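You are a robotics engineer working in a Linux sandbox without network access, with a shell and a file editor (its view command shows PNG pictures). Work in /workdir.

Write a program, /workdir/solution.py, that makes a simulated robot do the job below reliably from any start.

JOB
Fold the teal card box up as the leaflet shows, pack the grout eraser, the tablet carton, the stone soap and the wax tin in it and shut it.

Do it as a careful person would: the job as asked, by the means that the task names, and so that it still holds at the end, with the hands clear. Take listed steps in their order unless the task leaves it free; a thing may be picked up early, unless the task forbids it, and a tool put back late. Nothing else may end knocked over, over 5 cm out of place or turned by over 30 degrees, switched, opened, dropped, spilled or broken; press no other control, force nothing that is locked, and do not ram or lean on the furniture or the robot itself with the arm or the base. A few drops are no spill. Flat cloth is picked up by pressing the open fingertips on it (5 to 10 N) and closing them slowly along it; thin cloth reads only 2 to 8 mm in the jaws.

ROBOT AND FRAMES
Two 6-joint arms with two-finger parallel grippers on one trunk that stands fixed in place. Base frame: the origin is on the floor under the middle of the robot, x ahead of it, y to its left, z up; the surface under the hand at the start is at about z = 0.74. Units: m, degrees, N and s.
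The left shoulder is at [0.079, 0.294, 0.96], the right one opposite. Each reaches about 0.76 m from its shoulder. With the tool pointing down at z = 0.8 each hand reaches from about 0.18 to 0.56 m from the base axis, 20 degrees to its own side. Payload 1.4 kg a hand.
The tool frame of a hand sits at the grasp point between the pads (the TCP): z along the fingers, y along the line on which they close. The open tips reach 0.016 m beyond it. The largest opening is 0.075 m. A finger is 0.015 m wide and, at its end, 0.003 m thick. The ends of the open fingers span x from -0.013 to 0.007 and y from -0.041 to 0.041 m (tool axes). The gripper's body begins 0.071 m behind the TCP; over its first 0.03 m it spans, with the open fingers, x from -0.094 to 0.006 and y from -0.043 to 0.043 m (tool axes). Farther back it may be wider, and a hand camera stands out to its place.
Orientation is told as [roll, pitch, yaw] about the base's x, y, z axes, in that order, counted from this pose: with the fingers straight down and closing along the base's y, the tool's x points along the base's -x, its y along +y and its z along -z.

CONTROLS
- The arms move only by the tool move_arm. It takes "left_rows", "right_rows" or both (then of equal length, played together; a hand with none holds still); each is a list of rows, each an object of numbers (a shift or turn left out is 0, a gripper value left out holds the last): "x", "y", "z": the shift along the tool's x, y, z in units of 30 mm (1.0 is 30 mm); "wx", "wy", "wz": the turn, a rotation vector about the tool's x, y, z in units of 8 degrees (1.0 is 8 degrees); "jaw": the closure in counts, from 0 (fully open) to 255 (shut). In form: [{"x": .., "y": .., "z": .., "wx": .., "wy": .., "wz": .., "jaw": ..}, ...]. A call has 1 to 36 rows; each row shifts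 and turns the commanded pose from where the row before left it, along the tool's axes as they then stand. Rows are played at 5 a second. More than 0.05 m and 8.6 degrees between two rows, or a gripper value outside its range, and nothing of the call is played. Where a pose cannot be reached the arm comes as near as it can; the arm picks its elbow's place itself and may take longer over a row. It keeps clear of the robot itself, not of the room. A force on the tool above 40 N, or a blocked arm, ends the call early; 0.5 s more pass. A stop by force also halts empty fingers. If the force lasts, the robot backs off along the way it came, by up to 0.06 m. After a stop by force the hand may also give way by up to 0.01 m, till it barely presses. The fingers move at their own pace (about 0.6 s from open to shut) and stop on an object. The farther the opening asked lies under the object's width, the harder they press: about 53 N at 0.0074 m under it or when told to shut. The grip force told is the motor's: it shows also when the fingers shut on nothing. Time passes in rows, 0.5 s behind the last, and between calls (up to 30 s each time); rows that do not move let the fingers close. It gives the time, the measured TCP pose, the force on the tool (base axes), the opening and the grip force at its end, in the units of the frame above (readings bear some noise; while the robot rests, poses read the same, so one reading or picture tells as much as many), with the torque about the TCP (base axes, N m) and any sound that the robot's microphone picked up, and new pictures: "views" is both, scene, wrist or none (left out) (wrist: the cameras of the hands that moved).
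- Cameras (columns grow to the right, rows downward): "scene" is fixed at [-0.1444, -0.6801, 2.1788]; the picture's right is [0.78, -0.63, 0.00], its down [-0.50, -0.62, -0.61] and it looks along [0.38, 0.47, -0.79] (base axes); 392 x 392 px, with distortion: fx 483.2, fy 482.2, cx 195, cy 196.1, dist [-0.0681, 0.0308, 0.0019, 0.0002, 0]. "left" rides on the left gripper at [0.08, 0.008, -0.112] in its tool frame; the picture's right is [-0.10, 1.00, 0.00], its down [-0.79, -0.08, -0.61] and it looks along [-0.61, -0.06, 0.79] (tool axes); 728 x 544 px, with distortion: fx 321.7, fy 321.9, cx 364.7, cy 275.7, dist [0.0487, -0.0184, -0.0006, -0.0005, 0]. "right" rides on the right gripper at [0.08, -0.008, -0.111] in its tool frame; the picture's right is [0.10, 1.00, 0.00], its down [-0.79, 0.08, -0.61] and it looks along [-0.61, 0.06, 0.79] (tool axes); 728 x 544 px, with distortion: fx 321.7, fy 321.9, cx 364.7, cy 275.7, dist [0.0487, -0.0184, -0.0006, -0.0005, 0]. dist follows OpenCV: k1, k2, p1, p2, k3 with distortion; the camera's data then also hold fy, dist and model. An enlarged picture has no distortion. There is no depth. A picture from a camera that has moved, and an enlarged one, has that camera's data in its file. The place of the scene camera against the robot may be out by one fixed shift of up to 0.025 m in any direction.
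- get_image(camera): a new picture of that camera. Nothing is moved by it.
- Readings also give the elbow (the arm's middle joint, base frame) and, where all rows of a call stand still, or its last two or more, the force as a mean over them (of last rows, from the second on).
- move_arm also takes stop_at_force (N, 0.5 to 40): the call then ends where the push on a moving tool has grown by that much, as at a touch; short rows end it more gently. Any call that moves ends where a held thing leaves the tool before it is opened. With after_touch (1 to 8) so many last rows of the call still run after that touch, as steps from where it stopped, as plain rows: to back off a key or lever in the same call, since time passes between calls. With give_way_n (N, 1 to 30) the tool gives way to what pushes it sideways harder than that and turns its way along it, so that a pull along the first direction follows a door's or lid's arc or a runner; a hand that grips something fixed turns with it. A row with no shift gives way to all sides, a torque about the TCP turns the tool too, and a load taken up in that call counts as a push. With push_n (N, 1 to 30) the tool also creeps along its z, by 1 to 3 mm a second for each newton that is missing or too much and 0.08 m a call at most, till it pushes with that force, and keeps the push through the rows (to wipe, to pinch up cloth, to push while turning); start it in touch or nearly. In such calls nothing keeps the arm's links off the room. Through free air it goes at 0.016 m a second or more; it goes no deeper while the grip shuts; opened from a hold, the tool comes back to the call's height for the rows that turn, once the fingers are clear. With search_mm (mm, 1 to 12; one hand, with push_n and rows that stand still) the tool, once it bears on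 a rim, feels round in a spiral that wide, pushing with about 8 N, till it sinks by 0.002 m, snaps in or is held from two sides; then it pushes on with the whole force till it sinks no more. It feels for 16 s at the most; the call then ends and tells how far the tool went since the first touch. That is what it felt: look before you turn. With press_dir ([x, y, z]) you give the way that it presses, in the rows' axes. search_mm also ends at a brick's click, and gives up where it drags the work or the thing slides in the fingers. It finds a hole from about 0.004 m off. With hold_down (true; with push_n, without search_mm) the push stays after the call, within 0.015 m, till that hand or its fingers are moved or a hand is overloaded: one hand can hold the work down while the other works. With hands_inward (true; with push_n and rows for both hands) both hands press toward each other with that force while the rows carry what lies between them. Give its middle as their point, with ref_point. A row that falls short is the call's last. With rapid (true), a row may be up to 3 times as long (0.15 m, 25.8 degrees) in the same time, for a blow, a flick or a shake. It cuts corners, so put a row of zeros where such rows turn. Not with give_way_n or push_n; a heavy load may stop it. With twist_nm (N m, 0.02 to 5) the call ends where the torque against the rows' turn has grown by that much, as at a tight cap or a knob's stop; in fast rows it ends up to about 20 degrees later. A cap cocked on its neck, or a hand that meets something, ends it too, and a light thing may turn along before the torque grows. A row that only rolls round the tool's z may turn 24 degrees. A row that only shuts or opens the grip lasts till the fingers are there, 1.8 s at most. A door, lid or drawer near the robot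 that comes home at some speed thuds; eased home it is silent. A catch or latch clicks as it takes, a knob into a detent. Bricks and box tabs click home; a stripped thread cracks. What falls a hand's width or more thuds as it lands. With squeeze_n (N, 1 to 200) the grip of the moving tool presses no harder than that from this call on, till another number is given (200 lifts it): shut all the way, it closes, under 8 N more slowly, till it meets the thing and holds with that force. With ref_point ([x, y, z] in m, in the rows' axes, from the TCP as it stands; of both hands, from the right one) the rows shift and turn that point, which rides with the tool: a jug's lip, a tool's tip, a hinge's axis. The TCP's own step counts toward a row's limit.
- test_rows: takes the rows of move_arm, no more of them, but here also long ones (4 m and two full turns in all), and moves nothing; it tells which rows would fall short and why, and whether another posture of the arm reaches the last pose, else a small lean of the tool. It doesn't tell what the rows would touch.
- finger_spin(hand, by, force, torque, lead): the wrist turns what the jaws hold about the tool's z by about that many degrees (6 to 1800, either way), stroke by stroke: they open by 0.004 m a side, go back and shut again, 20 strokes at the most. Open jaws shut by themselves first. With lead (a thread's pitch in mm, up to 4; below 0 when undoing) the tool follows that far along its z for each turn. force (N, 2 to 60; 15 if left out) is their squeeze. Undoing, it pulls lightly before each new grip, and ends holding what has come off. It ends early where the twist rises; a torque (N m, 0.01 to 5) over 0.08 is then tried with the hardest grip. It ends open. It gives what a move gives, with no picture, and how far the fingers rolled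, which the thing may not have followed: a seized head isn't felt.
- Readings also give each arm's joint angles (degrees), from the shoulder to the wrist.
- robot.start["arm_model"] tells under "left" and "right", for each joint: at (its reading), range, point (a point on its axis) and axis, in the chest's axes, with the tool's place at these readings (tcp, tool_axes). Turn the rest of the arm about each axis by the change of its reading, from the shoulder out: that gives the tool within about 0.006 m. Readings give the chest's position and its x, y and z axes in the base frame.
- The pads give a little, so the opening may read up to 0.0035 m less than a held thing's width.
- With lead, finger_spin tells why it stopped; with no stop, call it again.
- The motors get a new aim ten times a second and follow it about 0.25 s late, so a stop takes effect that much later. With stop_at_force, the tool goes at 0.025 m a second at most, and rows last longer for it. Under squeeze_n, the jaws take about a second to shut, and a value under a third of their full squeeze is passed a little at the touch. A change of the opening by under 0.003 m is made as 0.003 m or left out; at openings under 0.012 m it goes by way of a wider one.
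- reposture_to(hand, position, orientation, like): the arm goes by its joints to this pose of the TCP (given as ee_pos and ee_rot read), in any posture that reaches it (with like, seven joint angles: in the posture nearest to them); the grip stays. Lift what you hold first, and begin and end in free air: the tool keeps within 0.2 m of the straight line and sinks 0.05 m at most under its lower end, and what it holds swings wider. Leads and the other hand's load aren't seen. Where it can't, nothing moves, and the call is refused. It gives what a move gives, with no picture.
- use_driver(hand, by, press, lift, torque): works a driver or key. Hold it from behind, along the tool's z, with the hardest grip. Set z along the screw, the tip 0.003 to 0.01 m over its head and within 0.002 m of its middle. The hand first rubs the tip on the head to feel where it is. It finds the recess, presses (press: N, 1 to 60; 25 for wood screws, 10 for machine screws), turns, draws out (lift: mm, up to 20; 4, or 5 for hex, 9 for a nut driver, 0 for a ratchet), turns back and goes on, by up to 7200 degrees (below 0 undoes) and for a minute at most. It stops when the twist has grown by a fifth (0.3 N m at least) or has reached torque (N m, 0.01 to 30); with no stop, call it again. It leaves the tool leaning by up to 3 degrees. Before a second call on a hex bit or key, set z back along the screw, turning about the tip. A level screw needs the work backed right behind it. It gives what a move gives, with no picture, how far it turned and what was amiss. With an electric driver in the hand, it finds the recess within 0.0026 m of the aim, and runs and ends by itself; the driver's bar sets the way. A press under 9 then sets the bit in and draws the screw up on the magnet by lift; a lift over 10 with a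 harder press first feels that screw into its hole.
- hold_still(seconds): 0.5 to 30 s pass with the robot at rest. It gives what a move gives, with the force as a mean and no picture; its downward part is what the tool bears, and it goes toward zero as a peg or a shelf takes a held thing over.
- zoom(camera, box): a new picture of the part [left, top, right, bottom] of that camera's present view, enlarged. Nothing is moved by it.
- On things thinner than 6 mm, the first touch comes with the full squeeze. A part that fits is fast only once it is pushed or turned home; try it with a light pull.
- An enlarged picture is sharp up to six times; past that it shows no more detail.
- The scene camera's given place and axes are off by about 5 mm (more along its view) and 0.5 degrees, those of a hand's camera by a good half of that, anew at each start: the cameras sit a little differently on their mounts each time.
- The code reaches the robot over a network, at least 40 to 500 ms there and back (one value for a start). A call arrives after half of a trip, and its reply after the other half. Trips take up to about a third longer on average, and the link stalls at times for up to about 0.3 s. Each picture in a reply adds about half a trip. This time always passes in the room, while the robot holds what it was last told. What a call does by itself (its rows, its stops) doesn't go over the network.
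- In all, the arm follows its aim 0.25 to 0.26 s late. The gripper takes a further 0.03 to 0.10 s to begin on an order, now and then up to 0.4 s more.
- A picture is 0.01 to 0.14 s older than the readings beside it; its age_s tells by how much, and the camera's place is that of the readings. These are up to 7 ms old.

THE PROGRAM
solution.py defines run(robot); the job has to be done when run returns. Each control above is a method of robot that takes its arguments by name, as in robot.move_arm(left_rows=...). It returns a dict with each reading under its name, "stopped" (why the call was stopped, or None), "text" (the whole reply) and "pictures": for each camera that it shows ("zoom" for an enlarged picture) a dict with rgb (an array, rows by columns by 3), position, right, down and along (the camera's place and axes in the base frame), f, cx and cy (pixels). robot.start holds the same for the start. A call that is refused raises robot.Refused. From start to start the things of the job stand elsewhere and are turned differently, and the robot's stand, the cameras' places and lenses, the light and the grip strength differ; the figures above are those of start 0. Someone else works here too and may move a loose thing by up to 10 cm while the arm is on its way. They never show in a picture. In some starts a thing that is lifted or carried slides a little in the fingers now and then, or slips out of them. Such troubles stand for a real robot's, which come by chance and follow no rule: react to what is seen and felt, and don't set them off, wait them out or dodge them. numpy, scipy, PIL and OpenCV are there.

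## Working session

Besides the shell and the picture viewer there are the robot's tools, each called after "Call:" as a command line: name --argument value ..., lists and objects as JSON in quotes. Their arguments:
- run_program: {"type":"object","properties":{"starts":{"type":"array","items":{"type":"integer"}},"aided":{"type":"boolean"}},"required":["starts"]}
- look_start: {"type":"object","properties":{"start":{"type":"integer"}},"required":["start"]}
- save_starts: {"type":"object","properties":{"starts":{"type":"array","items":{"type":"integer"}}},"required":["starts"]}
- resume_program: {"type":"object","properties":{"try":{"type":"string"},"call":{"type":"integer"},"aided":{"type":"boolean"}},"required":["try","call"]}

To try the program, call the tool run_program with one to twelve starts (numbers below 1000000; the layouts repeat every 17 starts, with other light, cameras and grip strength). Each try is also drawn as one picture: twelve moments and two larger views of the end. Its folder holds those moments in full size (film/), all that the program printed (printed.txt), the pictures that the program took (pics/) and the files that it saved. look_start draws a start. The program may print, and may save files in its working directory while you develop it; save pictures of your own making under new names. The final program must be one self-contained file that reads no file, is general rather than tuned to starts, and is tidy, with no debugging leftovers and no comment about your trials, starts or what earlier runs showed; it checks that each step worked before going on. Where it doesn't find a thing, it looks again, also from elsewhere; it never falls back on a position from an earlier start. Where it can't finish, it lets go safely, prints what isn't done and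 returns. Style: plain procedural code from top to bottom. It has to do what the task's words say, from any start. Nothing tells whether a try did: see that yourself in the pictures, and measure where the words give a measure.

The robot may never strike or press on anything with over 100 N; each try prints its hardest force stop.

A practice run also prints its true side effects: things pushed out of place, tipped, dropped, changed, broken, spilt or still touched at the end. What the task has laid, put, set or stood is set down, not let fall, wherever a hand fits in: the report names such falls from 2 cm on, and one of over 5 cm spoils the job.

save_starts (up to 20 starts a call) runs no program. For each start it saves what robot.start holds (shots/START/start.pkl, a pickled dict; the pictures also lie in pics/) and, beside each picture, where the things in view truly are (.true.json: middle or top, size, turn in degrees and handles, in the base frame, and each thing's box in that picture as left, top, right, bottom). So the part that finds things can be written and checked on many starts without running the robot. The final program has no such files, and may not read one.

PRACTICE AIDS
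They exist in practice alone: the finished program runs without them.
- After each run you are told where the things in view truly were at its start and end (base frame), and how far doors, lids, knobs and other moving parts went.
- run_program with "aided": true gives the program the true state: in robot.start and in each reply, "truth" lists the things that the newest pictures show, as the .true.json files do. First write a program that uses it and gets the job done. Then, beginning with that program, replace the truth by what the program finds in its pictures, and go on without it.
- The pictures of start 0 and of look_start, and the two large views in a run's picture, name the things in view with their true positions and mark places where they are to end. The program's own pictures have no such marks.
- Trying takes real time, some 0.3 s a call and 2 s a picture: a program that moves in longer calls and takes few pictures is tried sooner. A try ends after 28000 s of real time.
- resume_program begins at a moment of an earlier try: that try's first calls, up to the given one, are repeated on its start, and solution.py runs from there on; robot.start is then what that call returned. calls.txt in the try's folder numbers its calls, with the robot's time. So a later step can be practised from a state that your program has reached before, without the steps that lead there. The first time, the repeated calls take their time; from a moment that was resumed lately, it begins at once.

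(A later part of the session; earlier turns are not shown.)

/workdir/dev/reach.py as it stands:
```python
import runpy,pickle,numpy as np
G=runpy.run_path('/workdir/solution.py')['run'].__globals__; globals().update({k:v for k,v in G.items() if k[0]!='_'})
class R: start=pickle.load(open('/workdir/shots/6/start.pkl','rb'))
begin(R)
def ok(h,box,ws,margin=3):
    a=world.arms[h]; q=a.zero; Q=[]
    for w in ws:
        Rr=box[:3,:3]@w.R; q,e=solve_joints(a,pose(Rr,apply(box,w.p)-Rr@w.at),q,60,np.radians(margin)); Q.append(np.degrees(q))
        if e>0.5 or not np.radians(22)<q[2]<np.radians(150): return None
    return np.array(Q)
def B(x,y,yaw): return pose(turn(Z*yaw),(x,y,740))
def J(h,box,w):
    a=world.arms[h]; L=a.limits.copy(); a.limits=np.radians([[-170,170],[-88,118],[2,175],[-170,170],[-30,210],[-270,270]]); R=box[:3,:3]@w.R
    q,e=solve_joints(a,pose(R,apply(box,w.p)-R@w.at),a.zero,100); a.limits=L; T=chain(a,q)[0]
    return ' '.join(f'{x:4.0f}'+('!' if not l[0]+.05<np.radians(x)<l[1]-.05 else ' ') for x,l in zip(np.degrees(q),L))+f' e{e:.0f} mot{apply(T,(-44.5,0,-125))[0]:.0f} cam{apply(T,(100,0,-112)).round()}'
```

```bash
cd /workdir; cat src/e_fold.py
```

```text
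# ---------------------------------------------------------------- shifting the box

SIDES_PLACE = (365, 315, -86)
EARS_PLACE = (400, 250, -10)
FRONT_PLACE = (365, 140, -9)
BACK_PLACE = (350, 150, -82)
WINGS_PLACE = (305, 300, -90)
FLAP_PLACE = (345, 140, -12)
PACKING_PLACE = (315, 115, 0)
SHUTTING_PLACE = (335, 135, 3)
SIDE_TOP = 147
POSTURES = list(product((8, 18, -5, 28), (0, 50, -50, 85, -85)))


def lies_free(box, gap=22):
    """Whether the box, lying so, keeps clear of the other things on the table."""
    gaps = apply(box, box_points(world.folds))[:, None] - world.obstacles
    return not ((np.hypot(gaps[..., 0], gaps[..., 1]) < gap) & (gaps[..., 2] < 10)).any()


def drag(spots, press, pull, lean, spin):
    """Set the left fingertips down on the first of these spots and lead them through the others."""
    home = shoulderward("left", pose(p=spots[0]))
    R = leaning(home, lean, turn(spin * Z) @ home)
    approach("left", way(spots[0] + 45 * Z, R, jaw=0))
    move("left", [way(spots[0] + 6 * Z, R), way(spots[0], R, -press * Z, rows=2)]
         + [way(b, R, pull * unit(b - a) - press * Z, step=16) for a, b in zip(spots, spots[1:])]
         + [way(spots[-1], R, rows=2), way(spots[-1] + 45 * Z, R)])


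def slide_blank(goal):
    """One step toward the goal: drag the flat blank by its floor, or shove it round by a front ear."""
    pivot, swing = vec(0, 140, 0), np.clip(goal[2] - yaw_of(world.box), -40, 40)
    swing *= abs(swing) > 7
    angles = np.linspace(0, swing * 1.15 + 4 * np.sign(swing), 7)
    arc = [apply(about(pivot, a * Z), (-np.sign(swing) * 139, -85, 0)) for a in angles]
    shoves = [(arc, 3, 2, *posture) for posture in POSTURES]
    for aside in (0, 35, 70, 105):
        landing = on_table(goal[0] + 10 * (swing != 0), goal[1] - 40 * (swing > 0) + aside, yaw_of(world.box) + swing)
        stages = [landing @ about(pivot, -swing * share * Z) for share in (0, 0.5, 1)]
        if all(lies_free(stage) for stage in stages):
            break
    shift = (inverse(world.box) @ stages[-1])[:3, 3] * (1, 1, 0)
    if swing and np.linalg.norm(shift) < 45 - aside / 4 and rehearse(choose, drag, shoves):
        return choose(drag, shoves)
    spots = [shoulderward("left") * (40, 28, 0) * k + CARD * Z for k in (1, 0, -1)]
    spots.sort(key=lambda spot: abs(np.linalg.norm(apply(world.box, spot + shift / 2)[:2] - (60, 300)) - 370))
    choose(drag, [([spot, spot + shift + 12 * unit(shift)], 10, 5, *posture) for posture in POSTURES for spot in spots])


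def side_grip(name, y=0, pitch=0, camera=-Y):
    """A grip from above on a standing side."""
    frame, angle = crease_frame(name), world.folds[name]
    R = astride(angle, np.sign(frame[:3, 1] @ camera), pitch)
    return placed(frame, [way(along(angle) * 14 + y * frame[1, :3], R)])[0]


def take(hand, grip):
    approach(hand, way(grip.p - 60 * grip.R[:, 2], grip.R, jaw=36))
    move(hand, [way(grip.p, grip.R, step=15), way(grip.p, grip.R, jaw=0, rows=3)])


def carry(hand, grip, tilt=np.eye(4), press=0):
    """Bring the gripped box to where world.box says, tilted or pressed down."""
    move(hand, placed(tilt, [way(grip.p, grip.R, -press * Z, step=16, rows=3)]))


def shift_box(place, share, name, camera, pitch):
    now, grip = vec(*world.box[:2, 3], yaw_of(world.box)), side_grip(name, 0, pitch, camera)
    take("left", grip)
    stages = [inverse(world.box) @ on_table(*now + (place - now) * s) for s in np.linspace(0, share, 4)[1:]]
    move("left", [placed(stage, [way(grip.p, grip.R, step=16)])[0] for stage in stages])
    world.box = world.box @ stages[-1]
    let_go("left")


def move_box(place):
    """Slide the box to a place by one of its sides, in stages if the wrist can't turn that far."""
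    standing = [name for name in ("side-", "side+") if world.folds[name] > 60]
    park("right")
    if not standing:
        return slide_blank(place)
    choose(shift_box, product([place], (1, 0.6, 0.35), standing, (-Y, Y), (0, 12, 24)))


def let_go(hand, opening=36):
    p, R = aimed(hand)
    move(hand, [way(p, R), way(p, R, jaw=opening, rows=3), way(p - 65 * R[:, 2], R, step=25)])


# ---------------------------------------------------------------- folding

def astride(angle, side, pitch=0):
    """Tool axes in a crease's frame for fingers on both faces of a panel at this angle, the camera to one side."""
    return tool(-along(angle) * np.cos(np.radians(pitch)) - side * Y * np.sin(np.radians(pitch)), side * Y)


def pry(name, length=45, roll=40, press=22, back=22, squeeze=12, pace=5):
    """Start a flat panel: one fingertip pins the card behind the crease while the other lifts the panel's edge."""
    hand, frame = "left", crease_frame(name)
    side = np.sign(shoulderward(hand, frame)[1])
    outer, opening = np.sign(astride(90, side)[0, 1]), min(length + back + 8, 75)
    edge, R = vec(length + 5, 0, -CARD / 2), astride(87.5, side)
    middle = edge + (-opening / 2, 0, CARD / 2)
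    approach(hand, placed(frame, [way(middle + 35 * Z, R, jaw=opening)])[0])
    move(hand, placed(frame, [way(middle + 6 * Z, R)]))
    settle(hand)
    move(hand, placed(frame, [way(middle, R, -press * 0.7 * Z, rows=3), way(middle, R, -press * 0.7 * Z, jaw=0, rows=2)]),
         squeeze_n=squeeze)
    width = opening - 8 if world.rehearsal else world.reply[hand + "_opening"] * 1000
    pinned = vec(length - width - 1.5, 0, CARD / 2)
    move(hand, placed(frame, [way(pinned, astride(90 + angle, side), -press * Z, finger(-outer, width))
                              for angle in np.arange(roll, -2, -pace)[::-1]]))
    move(hand, placed(frame, [way(pinned, astride(90 + roll, side), -6 * Z, finger(-outer), jaw=75, rows=2),
                              way(pinned + 45 * Z, astride(100, side), at=finger(-outer))]), squeeze_n=200)


def bend(name, top, dwell, offset, depth, pitch):
    """Take a panel between the fingers and bend it far past upright against the table, as card springs back."""
    hand, now, flat = "left", crease_frame(name), crease_frame(name, {})
    side, angle = np.sign(shoulderward(hand, now)[1]), max(world.folds[name], 40)
    foot, R, outer = offset * side * Y, astride(angle, side, pitch), np.sign(astride(90, side)[0, 1])

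    def held(angle, load=0):
        return way(foot + along(angle) * depth, astride(angle, side, pitch), -(2 + load / 110) * Z, moment=-load * Y)

    if world.folds[name] < 36:
        low, tip, length = max(3 - now[2, 3] / 2, -10), finger(outer, 34), PANELS[name].length
        ways = [way(foot + (length + 17, 0, 40), R, at=tip, jaw=34), way(foot + (length + 13, 0, low), R, at=tip),
                way(foot + (length - 15, 0, low), R, at=tip, step=10), way(held(angle).p, R, jaw=10, rows=3)]
    else:
        ways = [way(foot + along(angle) * 75, R, jaw=36), way(held(angle).p, R, step=12)]
    ways = placed(now, ways + [way(held(angle).p, R, jaw=0, rows=2)])
    approach(hand, ways[0])
    angles = np.linspace(angle + 10, top, int((top - angle) / 6.5))
    move(hand, ways[1:] + placed(flat, [held(a, 2.5 * a) for a in angles]))
    wait(dwell)
    rest = 0.6 * top
    R = astride(rest, side, pitch)
    move(hand, placed(flat, [held(a) for a in np.linspace(top, rest, 9)[1:]])
         + placed(now, [way(held(rest).p, R), way(held(rest).p, R, jaw=30, rows=2), way(foot + along(rest) * 80, R)]))


def bend_up(name, top, dwell, offset=0, depth=21):
    choose(bend, [(name, top, dwell, offset, depth, pitch) for pitch in (15, 25, 5)])


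def raise_side(name):
    if world.folds[name] < 14:
        pry(name)
    if world.folds[name] >= 14 or world.rehearsal:
        bend_up(name, SIDE_TOP, 17)


def turn_ear(name, camera, top=153, dwell=17):
    """Take an ear from above and turn it far round its crease, as card springs back."""
    frame = crease_frame(name, {"side" + name[-1]: (world.folds["side" + name[-1]] + 90) / 2})
    up, start, rest = np.sign(frame[2, 1]) * Y, world.folds[name], 0.585 * top

    def held(angle, height=3, load=0, **more):
        return way(along(angle) * (34 + 4 * camera) + height * up, tool(-up, camera * along(angle)), -load / 100 * up,
                   moment=-load * Y, **more)

    approach("left", placed(frame, [held(start, 55, jaw=34)])[0])
    move("left", placed(frame, [held(start, step=14), held(start, jaw=0, rows=3)]
                        + [held(a, load=3 * a) for a in np.arange(top, start, -6.9)[::-1]]))
    wait(dwell)
    move("left", placed(frame, [held(a) for a in np.linspace(top, rest, 10)[1:]]
                        + [held(rest), held(rest, jaw=24, rows=2), held(rest, 55)]))


def fold_ears(end):
    """The right hand pins the box at its front while the left folds the ears at one end in."""
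    spot = vec(0, -148, CARD) if end == "front" else vec(0, -54, 42)
    hold_down("right", spot, leaning(-Y, 52, -X))
    for name in (end + " ear+", end + " ear-"):
        if world.folds[name] < EAR_IN:
            choose(turn_ear, [(name, -1), (name, 1)])
    park("left")
    lift_off("right")


def chain_way(y, z, lean, opening, force=(0, 0), **more):
    """The right hand's inner fingertip at a point of the front wall's path."""
    R = leaning(-Y, lean, -X)
    return way((10, y, z), R, (0, *force), finger(np.sign(R[1, 1]), opening), opening, **more)


def start_front():
    """The left hand tips the box up so that the right can get a finger under the front and bend it up."""
    grip, tilt = side_grip("side-", 15, -15), about(vec(0, 115, 0), -11 * X)
    take("left", grip)
    carry("left", grip, tilt)
    approach("right", chain_way(-185, 45, 48, 0))
    move("right", [chain_way(-168, 22, 48, 0), chain_way(-138, 18, 48, 0)])
    carry("left", grip, press=12)
    move("right", [chain_way(-130, 45, 42, 0, (1.5, 2)), chain_way(-108, 70, 38, 0, (2.5, 2)),
                   chain_way(-78, 76, 34, 0, (4, 0))])
    wait(2)
    move("right", [chain_way(-125, 52, 40, 0), chain_way(-175, 60, 40, 0), chain_way(-185, 120, 30, 0, step=30)])
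    park("right")
    carry("left", grip)
    let_go("left")


def stand_front():
    """Ways that push the front wall upright and leave the right hand's fingers astride its top."""
    front, top, inner = (world.folds[name] for name in ("front", "top", "inner"))

    def off(name, y, gap, front=front):
        return apply(panel_poses({"front": front, "top": top, "inner": inner})[name], (0, y, -gap))[1:]

    if front + top + inner > 130:
        spots = [off("front", -100, gap, a) + (40, 45) for a, gap in ((front, 20), ((front + 90) / 2, 0), (90, 0))]
        return [chain_way(spots[0][0] - 15, 130, 48, 60)] + [chain_way(*spot, 48, 60, (3 * i, 0)) for i, spot in enumerate(spots)]
    if top + inner > 18:
        y, z = np.minimum(off("inner", -162, 15), off("inner", -138, 15))
        ways = [chain_way(y - 20, 110, 42, 50), chain_way(y - 5, z, 42, 50)]
        ways += [chain_way(*off("inner", -138, 0, a), 42, 50, (3, -1)) for a in ((front + 85) / 2, 85)]
    else:
        y, z = off("inner", -150, 22)
        ways = [chain_way(y - 25, 85, 32, 0), chain_way(y, z, 32, 0),
                chain_way(*off("inner", -150, 0, (front + 85) / 2), 32, 0, (1.5, 1)),
                chain_way(*off("inner", -148, 0, 85), 32, 0, (2.5, 0)), chain_way(-60, 79, 40, 50, (3, -1), rows=3)]
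    return ways + [chain_way(-43, 72, 44, 52, (3.5, -1.5)), chain_way(-32, 65, 40, 49, (5, -2.5), rows=2)]


def lock_front():
    """Push the front over the ears, roll its inner wall down and pinch it in."""
    hold_down("left", vec(0, 28, CARD), leaning(Y, 38, -X), 15)
    ways = stand_front()
    approach("right", ways[0])
    move("right", ways[1:] + [chain_way(-27, 53, 26, 46, (6, -4), rows=2), chain_way(-26, 42, 12, 44, (6, -7), rows=2)])
    force = insist("right", chain_way(-31, 30, 2, 37, (5, -9)), -Z)
    move("right", [chain_way(-40, 23, 0, 28, (5, -force), rows=2), chain_way(-50, 22, 0, 18, (4, -force), rows=2),
                   chain_way(-63, 22, 0, 0, (3, -force), rows=3)])
    move("right", [chain_way(-63, 22, 0, 0, (1, -force)), chain_way(-63, 18, 0, 0, (1, -22), rows=4)], squeeze_n=11)
    p, R = in_box("right")
    over = vec(p[0], p[1] + 1.5, 62)
    move("right", [way(p, R, rows=2), way(p, R, jaw=26, rows=2), way(over, R), way(over, R, jaw=0, rows=2),
                   way(over - 15 * Z, R), way(over - 15 * Z, R, -20 * Z, rows=3)], squeeze_n=200)
    wait(2)
    lift_off("right")
    park("right")
    lift_off("left")


def back_way(back, out, below, force=0):
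    """The left hand's shut fingers under the lid's edge near its hinge, as the back wall rises."""
    T = about(PANELS["back"].point, back * X)
    R = tool(vec(1.6, 0.2, -1), T[:3, :3] @ -Y)
    return way(apply(T, (-82 - out, 134, -below)), R, force * T[:3, 2], jaw=0)


def raise_back():
    """The right hand tips the box up so that the left can get under the lid and raise the back wall."""
    grip, tilt = side_grip("side+", 0, 8), about(vec(0, -66.5, 0), 14 * X)
    take("right", grip)
    carry("right", grip, tilt)
    under = placed(tilt, [back_way(0, *spot) for spot in ((55, -10), (45, 26), (4, 28))])
    approach("left", under[0])
    move("left", under[1:])
    carry("right", grip, press=14)
    move("left", [back_way(back, 2, below, force) for back, below, force in ((40, 20, 3), (60, 14, 4), (78, 8, 5), (92, 3, 6))])
    wait(3)
    move("left", [back_way(70, 2, 14), back_way(50, 4, 22), back_way(50, 50, 14)])
    park("left")
    let_go("right")


def lid_way(back, lid, push=0, press=0, reach=52, opening=42, rows=2):
    """The left hand's front fingertip on the lid, so far from its hinge; on a low lid both fingertips lie flat."""
    frame = crease_frame("lid", {"back": back}) @ pose(turn(-lid * Y))
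    R, force = leaning(Y, min(180 - back - lid, 48), -X), vec(0, -push, -press)
    lever = frame[:3, 0] * (min(reach, 260 / max(press, 1)) - reach)
    return way(apply(frame, (reach, 0, -2)), R, force, finger(-np.sign(R[1, 1]), opening), opening, rows=rows,
               moment=cross(lever, force))


def front_way(y, z, push=0, press=0, rows=1):
    return way((0, y, z), leaning(-Y, 50, -X), (0, push, -press), jaw=0, rows=rows)


def flap_way(lid, flap, push, press=0, rows=2):
    """The right hand's shut fingertips on the flap, pushing against its spring."""
    T = panel_poses({"back": 91 - push / 2, "lid": lid, "flap": flap})["flap"]
    return way(apply(T, (0, 260, -2)), leaning(-Y, 50, -X), push * T[:3, 2] - press * Z, jaw=0, rows=rows)


def lower_lid():
    """The right hand stops the box while the left pushes the back upright and the lid over, so that the wings go in."""
    park("left")
    approach("right", front_way(-105, 75))
    move("right", [front_way(-85, 38), front_way(-70, 38, 2)])
    back, lid = world.folds["back"], world.folds["lid"]
    path = [lid_way(*stop) for stop in ((52, 12, 2, 0, 80, 0), (58, 12, 2.5, 0.5, 52, 0), (68, 14, 2.5, 1, 52, 20),
                                        (80, 18, 3, 1), (91, 23, 3.5, 1), (91, 40, 3.5, 2.5), (91, 56, 3, 4))
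            if stop[0] + stop[1] > back + lid]
    start = lid_way(back - 6, lid, 0, 0, 100, 0) if back + lid < 70 else lid_way(back, lid - 10, 0, 0, 52, 42 * (back + lid > 95))
    off = vec(0, 45, 0) if back + lid < 100 else vec(0, 15, 25)
    approach("left", way(start.p + off + (0, 10, 25), start.R, at=start.at, jaw=start.jaw))
    move("left", [way(start.p + off, start.R, at=start.at), start] + path + [lid_way(90, 66, 3, 7), lid_way(90, 66, 4, 16)])


def tuck_flap():
    """The left holds the lid half shut, the right bends the flap in, and both bring it down behind the front wall."""
    move("right", [front_way(-105, 42), front_way(-100, 95), flap_way(66, 56, 0), flap_way(68, 70, 3), flap_way(70, 85, 6)])
    move("left", [lid_way(90, 65, 9, 16)])
    force = insist("right", flap_way(72, 110, 10), Y, 3, 16)
    together([lid_way(90, 78, 9, 17, rows=4)], [flap_way(81, 108, force, 1, rows=4)])
    together([lid_way(90, 81, 3, 17, rows=4)], [front_way(-75, 54, rows=4)])
    move("right", [front_way(-110, 100)])
    park("right")


def shut_lid():
    """Bring the lid down with its wings and flap inside, and press it level with both fingertips."""
    lid = world.folds["lid"]
    if lid < 72 or world.folds["flap"] < 74:
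        lower_lid()
        tuck_flap()
    else:
        start = lid_way(88, lid)
        approach("left", way(start.p + 50 * Z, start.R, at=start.at, jaw=start.jaw))
        move("left", [start, lid_way(88, lid + 3, 1, 17)])
    move("left", [lid_way(89, 91, 1, 18, rows=4)])
    wait(12)
    lift_off("left", 120)
```

```bash
cd /workdir; cat src/f_pack.py src/g_main.py dev/devlib.py dev/m1.py dev/n7.py; cat dev/mk.sh dev/rep.sh dev/many.sh dev/logs.sh
```

```text
# ---------------------------------------------------------------- packing

GOODS = {"tablet carton": SimpleNamespace(size=(66, 42, 19), slot=(-36, 25)),
         "stone soap": SimpleNamespace(size=(62, 38, 18), slot=(37, 28)),
         "grout eraser": SimpleNamespace(size=(58, 30, 19), slot=(-36, -24)),
         "wax tin": SimpleNamespace(size=(44, 44, 19), slot=(37, -22))}


def grips(hand, frame, yaws, pitch):
    """The most upright tool axes, with this pitch, for a grip across the y axis of a thing that lies at frame."""
    for tilt, yaw in product((0, 4, -4, 8, -8), yaws):
        R = turn(yaw * Z) @ turn(tilt * X) @ leaning(X, pitch, X)
        q = joints_for(hand, way((0, 0, 5), R), frame, margin=4)
        if q is not None and joints_for(hand, way((0, 0, 65), R), frame, q, 4) is not None:
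            return R, abs(tilt)
    return None


def plan_packing(name, lying, box):
    """A hand, and tool axes for taking a thing and for setting it down, that tilt it as little as may be."""
    slot, round_one, plans = box @ pose(p=(*GOODS[name].slot, CARD)), name == "wax tin", []
    for hand in ("right", "left"):
        pitches = (0, 7, 14, 21, 28)
        takes = {p: grips(hand, lying, range(0, 360, 30 if round_one else 180), p) for p in pitches}
        puts = {p: grips(hand, slot, (0, 180, 30, -30, 150, 210)[:6 if round_one else 2], p) for p in pitches}
        for a, b in product(pitches, pitches):
            if takes[a] and puts[b] and abs(a - b) < 10:
                plans.append((abs(a - b) + 0.1 * a + takes[a][1] + puts[b][1], hand, takes[a][0], puts[b][0]))
        if plans:
            return min(plans, key=lambda plan: plan[0])[1:]
    return None


def pack(name):
    lying, width = world.goods[name], GOODS[name].size[1]
    plan = plan_packing(name, lying, world.box)
    if plan is None:
        raise Trouble(f"the {name} is out of reach")
    hand, pick, put = plan
    if world.rehearsal:
        world.obstacles = world.obstacles[:0]
    park(OTHER[hand])
    frame = inverse(world.box) @ lying
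    approach(hand, placed(frame, [way(65 * Z, pick, jaw=min(width + 24, 75))])[0])
    move(hand, placed(frame, [way(28 * Z, pick)]))
    settle(hand)
    move(hand, placed(frame, [way(6 * Z, pick, step=10), way(6 * Z, pick, jaw=0, rows=5)]), squeeze_n=25)
    move(hand, placed(frame, [way(65 * Z, pick)]))
    if not world.rehearsal and abs(world.reply[hand + "_opening"] * 1000 - width + 1.5) > 5:
        raise Trouble(f"the {name} isn't in the fingers")
    slot = vec(*GOODS[name].slot, CARD)
    approach(hand, way(slot + 65 * Z, put))
    move(hand, [way(slot + 32 * Z, put)])
    settle(hand)
    move(hand, [way(slot + 6 * Z, put, step=10), way(slot + 6 * Z, put, jaw=width + 7, rows=3), way(slot + 75 * Z, put)])


# ---------------------------------------------------------------- the job

def back_off():
    """Let go, and lift low hands clear."""
    for hand in HANDS:
        rebase(hand)
    for hand in HANDS:
        arm, (p, R), opening = world.arms[hand], aimed(hand), world.reply[hand + "_opening"] * 1000
        if p[2] < 130:
            away = p + 12 * Z - 35 * R[:, 2]
            for w in (way(p + 3 * Z, R, jaw=opening + 25 if arm.jaw > 250 and opening > 1 else None, rows=3),
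                      way(p + 12 * Z, R), way(away, R), way(away + 60 * Z, R)):
                with suppress(Trouble, world.robot.Refused):
                    move(hand, [w])


def attempt(what, done, step, *arguments, tries=2):
    """Do a step and look at the result, again if need be."""
    for _ in range(tries):
        if done():
            return
        try:
            step(*arguments)
        except (Trouble, world.robot.Refused) as trouble:
            print(f"Trouble with {what}: {trouble}")
            back_off()
        survey()
    if not done():
        raise Trouble(what)


def folded(angle, *names):
    return lambda: all(world.folds[name] > angle for name in names)


def find_place(usual, step, *arguments):
    """The place nearest to the usual one where the box lies free and the step is within easy reach."""
    shifts = sorted(product((0, -20, 20, -40, 40), (0, 30, -30, 60, 90), (0, 10, -10, 20, -20, 30)),
                    key=lambda shift: np.linalg.norm(vec(*shift) * (1, 1, 2)))
    for margin, shift in product((7, 4), shifts):
        place = np.add(usual, shift)
        if lies_free(on_table(*place)) and rehearse(step, *arguments, margin=margin, box=on_table(*place)):
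            return place
    raise Trouble("there is no room")


def at_place(usual, step, *arguments):
    """Do a step, first moving the box if it can't be done where the box lies."""
    if not rehearse(step, *arguments):
        place = find_place(usual, step, *arguments)
        attempt("moving the box", lambda: rehearse(step, *arguments), move_box, place, tries=14)
    step(*arguments)


EAR_IN = 82


def raise_sides():
    for name in ("side+", "side-"):
        attempt("raising a side", folded(80, name), at_place, SIDES_PLACE, raise_side, name, tries=6)


def close_front():
    attempt("the front ears", folded(EAR_IN, "front ear+", "front ear-"), at_place, EARS_PLACE, fold_ears, "front")
    attempt("starting the front wall", folded(20, "front"), at_place, EARS_PLACE, start_front)
    attempt("locking the front wall", folded(76, "front", "top", "inner"), at_place, FRONT_PLACE, lock_front)


def close_back():
    attempt("the back ears", folded(EAR_IN, "back ear+", "back ear-"), at_place, FRONT_PLACE, fold_ears, "back")
    attempt("raising the back wall", folded(25, "back"), at_place, BACK_PLACE, raise_back)


def shape_lid():
    for name in ("wing-", "wing+"):
        attempt("a lid wing", folded(86, name), at_place, WINGS_PLACE, bend_up, name, 154, 20, -10, 19)
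    attempt("the lid flap", folded(48, "flap"), at_place, FLAP_PLACE, bend_up, "flap", 114, 0.5, 18, 19)
# ---- dev helpers
import pickle, time, builtins
np.set_printoptions(precision=1,suppress=True,linewidth=220)
SIM=None
import faulthandler
def watchdog(s): faulthandler.dump_traceback_later(s,exit=True,file=open('watchdog.txt','w'))
def snap(tag='',**k):
    if SIM: SIM.snap(tag,**k)
def print(*a): log('PRINT',*a)
def log(*a,**k):
    with open('log.txt','a') as f: builtins.print(*a,file=f)
LIMIT=3300
class Wrap:
    def __init__(s,robot,n=0): s._r=robot; s.n=n; s.start=robot.start; s.Refused=robot.Refused; s.t0=time.time(); watchdog(200)
    def __getattr__(s,name):
        f=getattr(s._r,name)
        def g(**kw):
            watchdog(420); r=f(**kw); s.n+=1; watchdog(200)
            if time.time()-s.t0>LIMIT: raise SystemExit('real time limit')
            x=[l for l in r.get('text','').split('\n') if l and not l.startswith(('t:','left_','right_','chest','left joints allow','right joints allow','truth','stops so far'))]
            if x and name!='get_image': log('   TEXT',' / '.join(x)[:420])
            for t in r.get('truth',[]): world.truth[t['name'].replace('teal card box ','')]=t|{'n':s.n}
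            return r
        return g
SHORT={'left side':'side-','right side':'side+','left front ear':'front ear-','right front ear':'front ear+','left back ear':'back ear-','right back ear':'back ear+','front wall':'front','wall top':'top','inner wall':'inner','back wall':'back','lid':'lid'}
def tname(n):
    if n in SHORT: return SHORT[n]
    if 'wing' in n: return 'wing-' if 'left' in n else 'wing+'
    return 'flap' if 'flap' in n else n
def tfolds(): return {tname(n):t['now'] for n,t in world.truth.items() if 'now' in t}
def tbox():
    b=world.truth['teal card box']; return pose(turn([0,0,b['yaw']]),[b['centre'][0]*1000,b['centre'][1]*1000,740])
def tstate():
    b=world.truth['teal card box']; d=inverse(world.box)@world.gauge@tbox() if hasattr(world,'gauge') else np.eye(4)
    return f"box {d[0,3]:.0f},{d[1,3]:.0f},{turn_of(d[:3,:3])[2]:.0f} z{b['centre'][2]*1000-741:.0f} t{b['tilt']} "+' '.join(f"{tname(n).replace('front ear','fe').replace('back ear','be')}:{t['now']:.0f}{'' if t['n']==world.robot.n else '?'}" for n,t in sorted(world.truth.items()) if 'now' in t and abs(t['now'])>1.5 and not(tname(n) in HIDE and abs(t['now']-91)<6))
def dev_obstacles():
    t=world.truth.get('grey goods tray')
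    if t: world.obstacles=apply(world.gauge@on_table(t['centre'][0]*1000,t['centre'][1]*1000,t['yaw']),[(x,y,23 if max(abs(x)-70,abs(y)-95)<0 else 12) for x in np.linspace(-85,85,9) for y in np.linspace(-110,110,11)])
def sync(): dev_obstacles(); world.box=world.gauge@tbox(); world.folds=dict.fromkeys(PANELS,0.)|tfolds()
def survey(*a,**k):
    was=tstate()
    if PICS: dev_pics(PICS>1)
    else: park('right')
    sync(); log('  SURVEY',tbox()[:2,3].round(),round(yaw_of(tbox())),was,'t',world.reply['t'],'n',world.robot.n)
    if not SIM: dump(f'n{world.robot.n}')
def dump(name): pickle.dump({k:v for k,v in vars(world).items() if k!='robot'}|{'n':world.robot.n,'reply':world.reply|{'pictures':{}}},open(('/tmp/sim/' if SIM else '')+f'ck_{name}.pkl','wb'))
PICS=False; HIDE=()
def dev_begin(robot):
    world.truth={t['name'].replace('teal card box ',''):t|{'n':0} for t in robot.start.get('truth',[])}; begin(Wrap(robot))
def ckpt(name):
    if SIM: SIM.save(name)
    log('CKPT',name,world.robot.n,'t',world.reply['t'],'real',round(time.time()-world.robot.t0))
    dump(name)
def restore(robot,f=None,local=None):
    """f: remote checkpoint(s) 'NNN/name' (the start is found from the arm model); local: replica checkpoint"""
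    if SIM and not local or not SIM and not f:
        dev_begin(robot); which(); world.box=tbox(); world.gauge=np.eye(4)
        if SIM: park('left','right')
        else: dev_calibrate(); ckpt('cal')
        sync(); return
    if SIM: SIM.load(local); d=pickle.load(open(f'/tmp/sim/ck_{local}.pkl','rb'))
    else:
        import glob
        C=[pickle.load(open(p,'rb')) for g in f.split() for p in glob.glob('/workdir/runs/%s*/ck_%s.pkl'%tuple(g.split('/')))]
        d=min(C,key=lambda d:sum(np.abs(np.array(d['reply'][h+'_ee_pos'])-robot.start[h+'_ee_pos']).sum() for h in HANDS)+abs(d['reply']['t']-robot.start['t'])/100)
    world.robot=Wrap(robot,d.pop('n')); vars(world).update(d); world.rehearsal=0
_move=move; SPLIT=False; VIEW=None; QUIET=False
def move(h,ways,**kw):
    import sys
    if world.rehearsal: return _move(h,ways,**kw)
    fr=sys._getframe(1); tag=fr.f_code.co_name
    k=SPLIT if SPLIT and len(ways)>1 else len(ways)
    for i in range(0,len(ways),k):
        part=ways[i:i+k]; w=part[-1]
        try: _move(h,part,**kw)
        finally:
            p,R=in_box(h,w.at); s=f"{h[0]} {w.p.round()} e{(p-w.p).round()} r{turn_of(R@w.R.T).round()} F{(world.box[:3,:3].T@world.reply[h+'_force']).round()} w{world.reply[h+'_opening']*1000:.0f} g{world.reply[h+'_gripper_force']:.0f}".replace('. ',' ').replace('.]',']').replace('-0','0')
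            if QUIET and SIM: SIM.quiet()
            if not QUIET: log(world.robot.n,tag,' '.join(s.split()).replace('[ ','['),'|',tstate(),'|',SIM.touch(True) if SIM else '')
            if VIEW is not None: snap(f'{world.robot.n} {tag}',**VIEW)
_together=together
def together(l,r):
    try: _together(l,r)
    finally:
        if not world.rehearsal and not QUIET:
            log(world.robot.n,'both',*[f"{w.p.round()} e{(in_box(h,w.at)[0]-w.p).round()}" for h,w in (('left',l[-1]),('right',r[-1]))],'|',tstate(),'|',SIM.touch(True) if SIM else '')
            if VIEW is not None: snap(f'{world.robot.n} both',**VIEW)
def dev(**k): globals().update(k)
def pic(*cams):
    for c in cams: world.reply=world.reply|world.robot.get_image(camera=c)
def dev_calibrate():
    world.box=tbox(); S=[]; world.ks=[]
    for h in HANDS[::-1]:
        park(OTHER[h]); play({h:[(world.arms[h].q,np.zeros(6),0)]})
        for q in spread_viewpoints(h,apply(world.box,vec(0,40,0)+70*(h=="right")*shoulderward(h))):
            s=look(h,q); view,W,k=fit_blank(s,inverse(shot_pose(s))@world.box); world.ks.append(int(k)); record(s,'cal')
            if k>80: S.append((s,view,W))
    r=calibrate(S); log('cal res',world.ks,r.std(0),abs(r).max(1)); world.gauge=world.box@inverse(tbox()); log('gauge',turn_of(world.gauge[:3,:3]),world.box[:3,3]-tbox()[:3,3])
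def record(s,tag):
    d=dict(n=world.robot.n,tag=tag,hand=s.hand,q=s.q,camera=shot_pose(s),tool=chain(world.arms[s.hand],s.q)[0],position=s.picture['position'],picture={k:v for k,v in s.picture.items() if k!='rgb'},
      was=(world.box,dict(world.folds)),truth=dict(world.truth),gauge=getattr(world,'gauge',np.eye(4)),opening=world.reply[s.hand+'_opening'],qs={h:true_joints(h) for h in HANDS})
    with open('shots.pkl','ab') as f: pickle.dump(d,f)
def dev_pics(both=True):
    park('right'); T=world.box; world.box=world.gauge@tbox(); c=apply(world.box,(0,45,15)); Q=[first_viewpoint('left',c,az) for az in ((120,100,140,160),(-120,-140,-100,-160))]
    Q=sorted([q for q in Q if q is not None],key=lambda q:abs(q-world.arms['left'].q).max()); F=world.folds
    for q in Q[:1+both]:
        sync()
        if SIM: travel({'left':q})
        else: s=look('left',q); world.box,world.folds=T,F; record(s,'survey')
def gf(h): return f"g{world.reply[h+'_gripper_force']:.0f} o{world.reply[h+'_opening']*1000:.1f}"
LAY=[(411,209),(420,203),(368,155),(356,309),(412,160),(415,184),(367,-4),(403,191),(413,131),(437,148),(511,164),(435,204),(414,162),(477,55),(358,127),(504,168),(440,210)]
def which():
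    if not hasattr(world,'layout'): world.layout=int(np.linalg.norm(np.array(LAY)-tbox()[:2,3],axis=1).argmin())
    return world.layout
def safe(f,*a,**k):
    try: f(*a,**k); return True
    except (Trouble,world.robot.Refused) as e:
        log('TROUBLE',f.__name__,a,e)
        for h in HANDS:
            rebase(h)
            if tool_pose(h)[2,3]<800:
                p,R=aimed(h); move(h,[way(p,R,jaw=75,rows=3),way(p+Z*70,R)],squeeze_n=200)
def dev_goods():
    world.goods={n:world.gauge@pose(turn(t['yaw']*Z),(t['centre'][0]*1000,t['centre'][1]*1000,t['centre'][2]*1000-GOODS[n].size[2]/2)) for n,t in world.truth.items() if n in GOODS}
def gstate():
    dev_goods(); return ' '.join(f"{n.split()[1]}{(inverse(world.box)@T)[:3,3].round()}{yaw_of(inverse(world.box)@T):.0f}t{world.truth[n].get('tilt')}" for n,T in world.goods.items())
ALL=('front','top','inner','front ear+','front ear-','back ear+','back ear-','side+','side-')
def pack_all():
    park('left')
    dev_goods(); c=np.mean([T[:3,3] for T in world.goods.values()],0)
    for n in GOODS:
        q=first_viewpoint('right',c,(-120,-140,-100,180,-80),(25,35,45),(290,340))
        if q is not None and not SIM: park('left'); record(look('right',q),'tray')
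        dev_goods(); at_place(PACKING_PLACE,pack,n); log(gstate())
    survey()
_settle=settle
def settle(h,*a,**k):
    import sys
    _settle(h,*a,**k)
    if sys._getframe(1).f_code.co_name=='pack' and not SIM and not world.rehearsal: record(look(h),'hover')
def shut():
    dev(SPLIT=3); at_place(SHUTTING_PLACE,shut_lid); survey(); wait(5); log(tstate())
def run(robot):
    restore(robot); dev(PICS=1,QUIET=bool(SIM),HIDE=ALL)
    if not SIM and which()%2: dev(PICS=2)
    if which() in (2,7,10): dev(SIDE_TOP=151)
    for f in (raise_sides,close_front,close_back,shape_lid,pack_all,shut):
        try: f()
        except Trouble as t: log('FAILED',t); return
        ckpt(f.__name__)
def run(robot):
    restore(robot); dev(PICS=1,QUIET=1,HIDE=ALL)
    for f in (close_back,shape_lid,pack_all,shut):
        try: f()
        except Trouble as t: log('FAILED',t); return
        ckpt(f.__name__)
#!/bin/bash
cd /workdir; cat src/[a-y]_*.py dev/devlib.py "$@" > solution.py; python3 -m py_compile solution.py
#!/bin/bash
# rep.sh experiment [sim args]
cd /workdir; dev/mk.sh $1; shift; timeout 550 python3 dev/sim.py ${@:-1 335 340 -82} 2>&1 | sed -E 's/ (stone soap|wax tin|grout eraser|tablet carton)\/floor:[0-9]+//g; s/ w-[23] g[23][0-9]//; s/ front\/fe.:[0-9]+//g; s/ z-?0 t0//' | cut -c1-${W:-220}
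#!/bin/bash
# many.sh experiment "sim args" "ENV1" "ENV2" ...
cd /workdir; cat src/[a-y]_*.py dev/devlib.py $1 > /tmp/many.py; A=$2; shift 2
printf '%s\n' "$@" | xargs -d '\n' -P2 -I{} bash -c 'o=$(mktemp -d); r=$(env {} OUT=$o SOL=/tmp/many.py timeout 300 python3 dev/sim.py '"$A"' 2>&1 | grep -v "^ sim" | tr "\n" ";" | cut -c1-'${W:-200}'); echo "{} => $r"; rm -r $o'
#!/bin/bash
# logs.sh RUN [grep pattern] [width]
date; for R in /workdir/runs/$1*; do echo "== $(basename $R)"; grep -E "${2:-.}" $R/log.txt | cut -c1-${3:-170}; grep -A12 Traceback $R/printed.txt | tail -4; done
```

```bash
cd /workdir; cat dev/feas.py dev/why.py dev/laydata.py; grep -n -B3 -A3 "Trouble with" runs/039_start3/log.txt | cut -c1-250 | head -60
```

```text
exec(open('/workdir/dev/reach.py').read())
import builtins,sys,time,os; print=builtins.print
S={'side+':80,'side-':80}; FE=S|{'front ear+':86,'front ear-':86}; LK={k:90 for k in FE}|{'front':90,'top':90,'inner':90}; BE=LK|{'back ear+':86,'back ear-':86}; BK=BE|{'back':45,'lid':8}
def sides():
    for n in ('side+','side-'): raise_side(n)
def wings():
    for n in ('wing+','wing-'): bend_up(n,154,20,-10,19)
T={'sides':({},sides,(),(-100,-90,-80)),'fe':(S,fold_ears,('front',),(-40,-30,-20,-10,0,10,20)),'sf':(FE,start_front,(),(-50,-40,-30,-20,-10,0)),'lock':(FE,lock_front,(),(-50,-40,-30,-20,-10,0)),
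 'be':(LK,fold_ears,('back',),(-40,-30,-20,-10,0,10,20)),'back':(BE,raise_back,(),(-110,-100,-90,-80,-70,-60)),'wings':(BK,wings,(),(-120,-110,-100,-90,-80,-70)),'flap':(BK,bend_up,("flap",154,20,18,19),(-50,-40,-30,-20,-10,0)),
 'shut':(BK,shut_lid,(),(-40,-30,-20,-10,0,10,20))}
world.box=np.eye(4); world.reply=world.reply|{'left_opening':0.04}
xs=range(*map(int,os.environ.get("XS","290 451 20").split()))
for k in sys.argv[1:]:
    F,step,args,yaws=T[k]; t0=time.time(); print(k,'x',list(xs),'yaw',yaws)
    for y in range(380,60,-40):
        row=[]
        for yaw in yaws:
            r=''
            for x in xs:
                world.folds=dict.fromkeys(PANELS,0.)|F; b=on_table(x,y,yaw)
                r+='.' if not rehearse(step,*args,margin=2,box=b) else '#' if rehearse(step,*args,margin=7,box=b) else 'o'
            row.append(r)
        print(f'{y:4d}',' '.join(row))
    print(round(time.time()-t0),'s')
import sys
src=open('/workdir/dev/feas.py').read(); exec(src[:src.index('xs=range')])
k=sys.argv[1]; F,step,args,_=T[k]; F=F|{a.split('=')[0]:float(a.split('=')[1]) for a in sys.argv[5:]}
Q={'left':[],'right':[]}
def spy(hand,q,margin=None): Q[hand].append(q); return True
G['easy']=spy; world.folds=dict.fromkeys(PANELS,0.)|F
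print(rehearse(step,*args,box=on_table(*map(float,sys.argv[2:5]))))
for h,q in Q.items():
    if q:
        q=np.array(q); P=np.array([apply(chain(world.arms[h],x)[0],[(0,0,0),(-44,0,-125),(85,0,-115)]) for x in q])
        print(h,len(q),'min',np.degrees(q).min(0).round(),'max',np.degrees(q).max(0).round(),'last',np.degrees(q[-1]).round(),'x',P[:,:,0].min(0).round())
print(np.degrees(world.arms['left'].limits).T)
import json,glob,numpy as np
def layout(s):
    T={t['name']:t for p in glob.glob(f'/workdir/shots/{s}/pics/*.true.json') for t in json.load(open(p))['things']}
    return {n:(t['centre'][0]*1000,t['centre'][1]*1000,t['yaw']) for n,t in T.items() if 'centre' in t and 'yaw' in t}
if __name__=='__main__':
  for s in range(7,17):
    L=layout(s); x,y,a=L.get('grey goods tray',(0,0,0)); c,sn=np.cos(np.radians(a)),np.sin(np.radians(a))
    C=sorted([(round(x+u*c-v*sn),round(y+u*sn+v*c)) for u in(-85,85) for v in(-110,110)],key=lambda p:-p[1])[:2]
    print(s,C,' '.join(f"{n.split()[1][:4]}({p[0]:.0f},{p[1]:.0f},{p[2]:.0f}|R{np.hypot(p[0]-60,p[1]+300):.0f})" for n,p in sorted(L.items()) if 'teal' not in n and 'tray' not in n and 'leaf' not in n))
27-  SURVEY [370. 485.] -82 box -4,-0,-1 z0 t0 side+:25 t 166.8 n 91
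28-   TEXT stopped in row 6 (left hand): the force on the tool passed its limit at 40 N (the readings are from after the stop); the commanded pose is now the measured one
29-93 bend l [69 0 13] e[52 2 5] r[1 107 0] F[0 0 0] w34 g0 | box -0,0,0 z0 t0 side+:25 | 
30:PRINT Trouble with raising a side: stopped in row 6 (left hand): the force on the tool passed its limit at 40 N (the readings are from after the stop); the commanded pose is now the measured one
31-94 back_off l [121 2 21] e[-5 1 7] r[0 2 0] F[0 2 0] w59 g0 | box -0,0,0 z0 t0 side+:25 | 
32-95 back_off l [121 2 30] e[-3 1 3] r[0 1 0] F[0 1 -1] w59 g0 | box -0,0,0 z0 t0 side+:25 | 
33-96 back_off l [147 -8 52] e[0 1 1] r[0 0 0] F[-1 0 -1] w59 g0 | box -0,0,0 z0 t0 side+:25 | 
--
35-  SURVEY [370. 485.] -82 box -0,0,0 z0 t0 side+:25 t 181.7 n 101
36-   TEXT stopped in row 7 (left hand): the force on the tool passed its limit at 40 N (the readings are from after the stop); the commanded pose is now the measured one
37-103 bend l [69 0 13] e[42 0 5] r[0 106 0] F[0 -1 0] w33 g0 | box -3,0,0 z1 t0 side+:25 | 
38:PRINT Trouble with raising a side: stopped in row 7 (left hand): the force on the tool passed its limit at 40 N (the readings are from after the stop); the commanded pose is now the measured one
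39-104 back_off l [111 0 21] e[-5 1 7] r[0 2 0] F[0 1 -1] w57 g0 | box -3,0,0 z1 t0 side+:25 | 
40-105 back_off l [111 0 30] e[-2 0 4] r[0 1 0] F[0 1 -1] w58 g0 | box -3,0,0 z1 t0 side+:25 | 
41-106 back_off l [137 -9 52] e[0 1 1] r[0 0 0] F[0 1 -1] w58 g0 | box -3,0,0 z1 t0 side+:25 | 
--
57-144 bend l [-89 0 81] e[0 1 1] r[0 0 0] F[0 0 -1] w30 g0 | box -10,2,0 z0 t0 be-:-13 fe-:-12 be+:-13? fe+:-12 | 
58-  SURVEY [382. 319.] -85 box -10,2,0 z0 t0 be-:-13 fe-:-12 be+:-13? fe+:-12 t 310.9 n 148
59-CKPT raise_sides 148 t 310.9 real 829
60:PRINT Trouble with the front ears: there is no room
61-  SURVEY [382. 319.] -85 box -0,0,0 z0 t0 be-:-13 fe-:-12 be+:-13 fe+:-12 t 316.4 n 152
62:PRINT Trouble with the front ears: there is no room
63-  SURVEY [382. 319.] -85 box -0,0,0 z0 t0 be-:-13 fe-:-12 be+:-13 fe+:-12? t 321.8 n 156
64-FAILED the front ears
```

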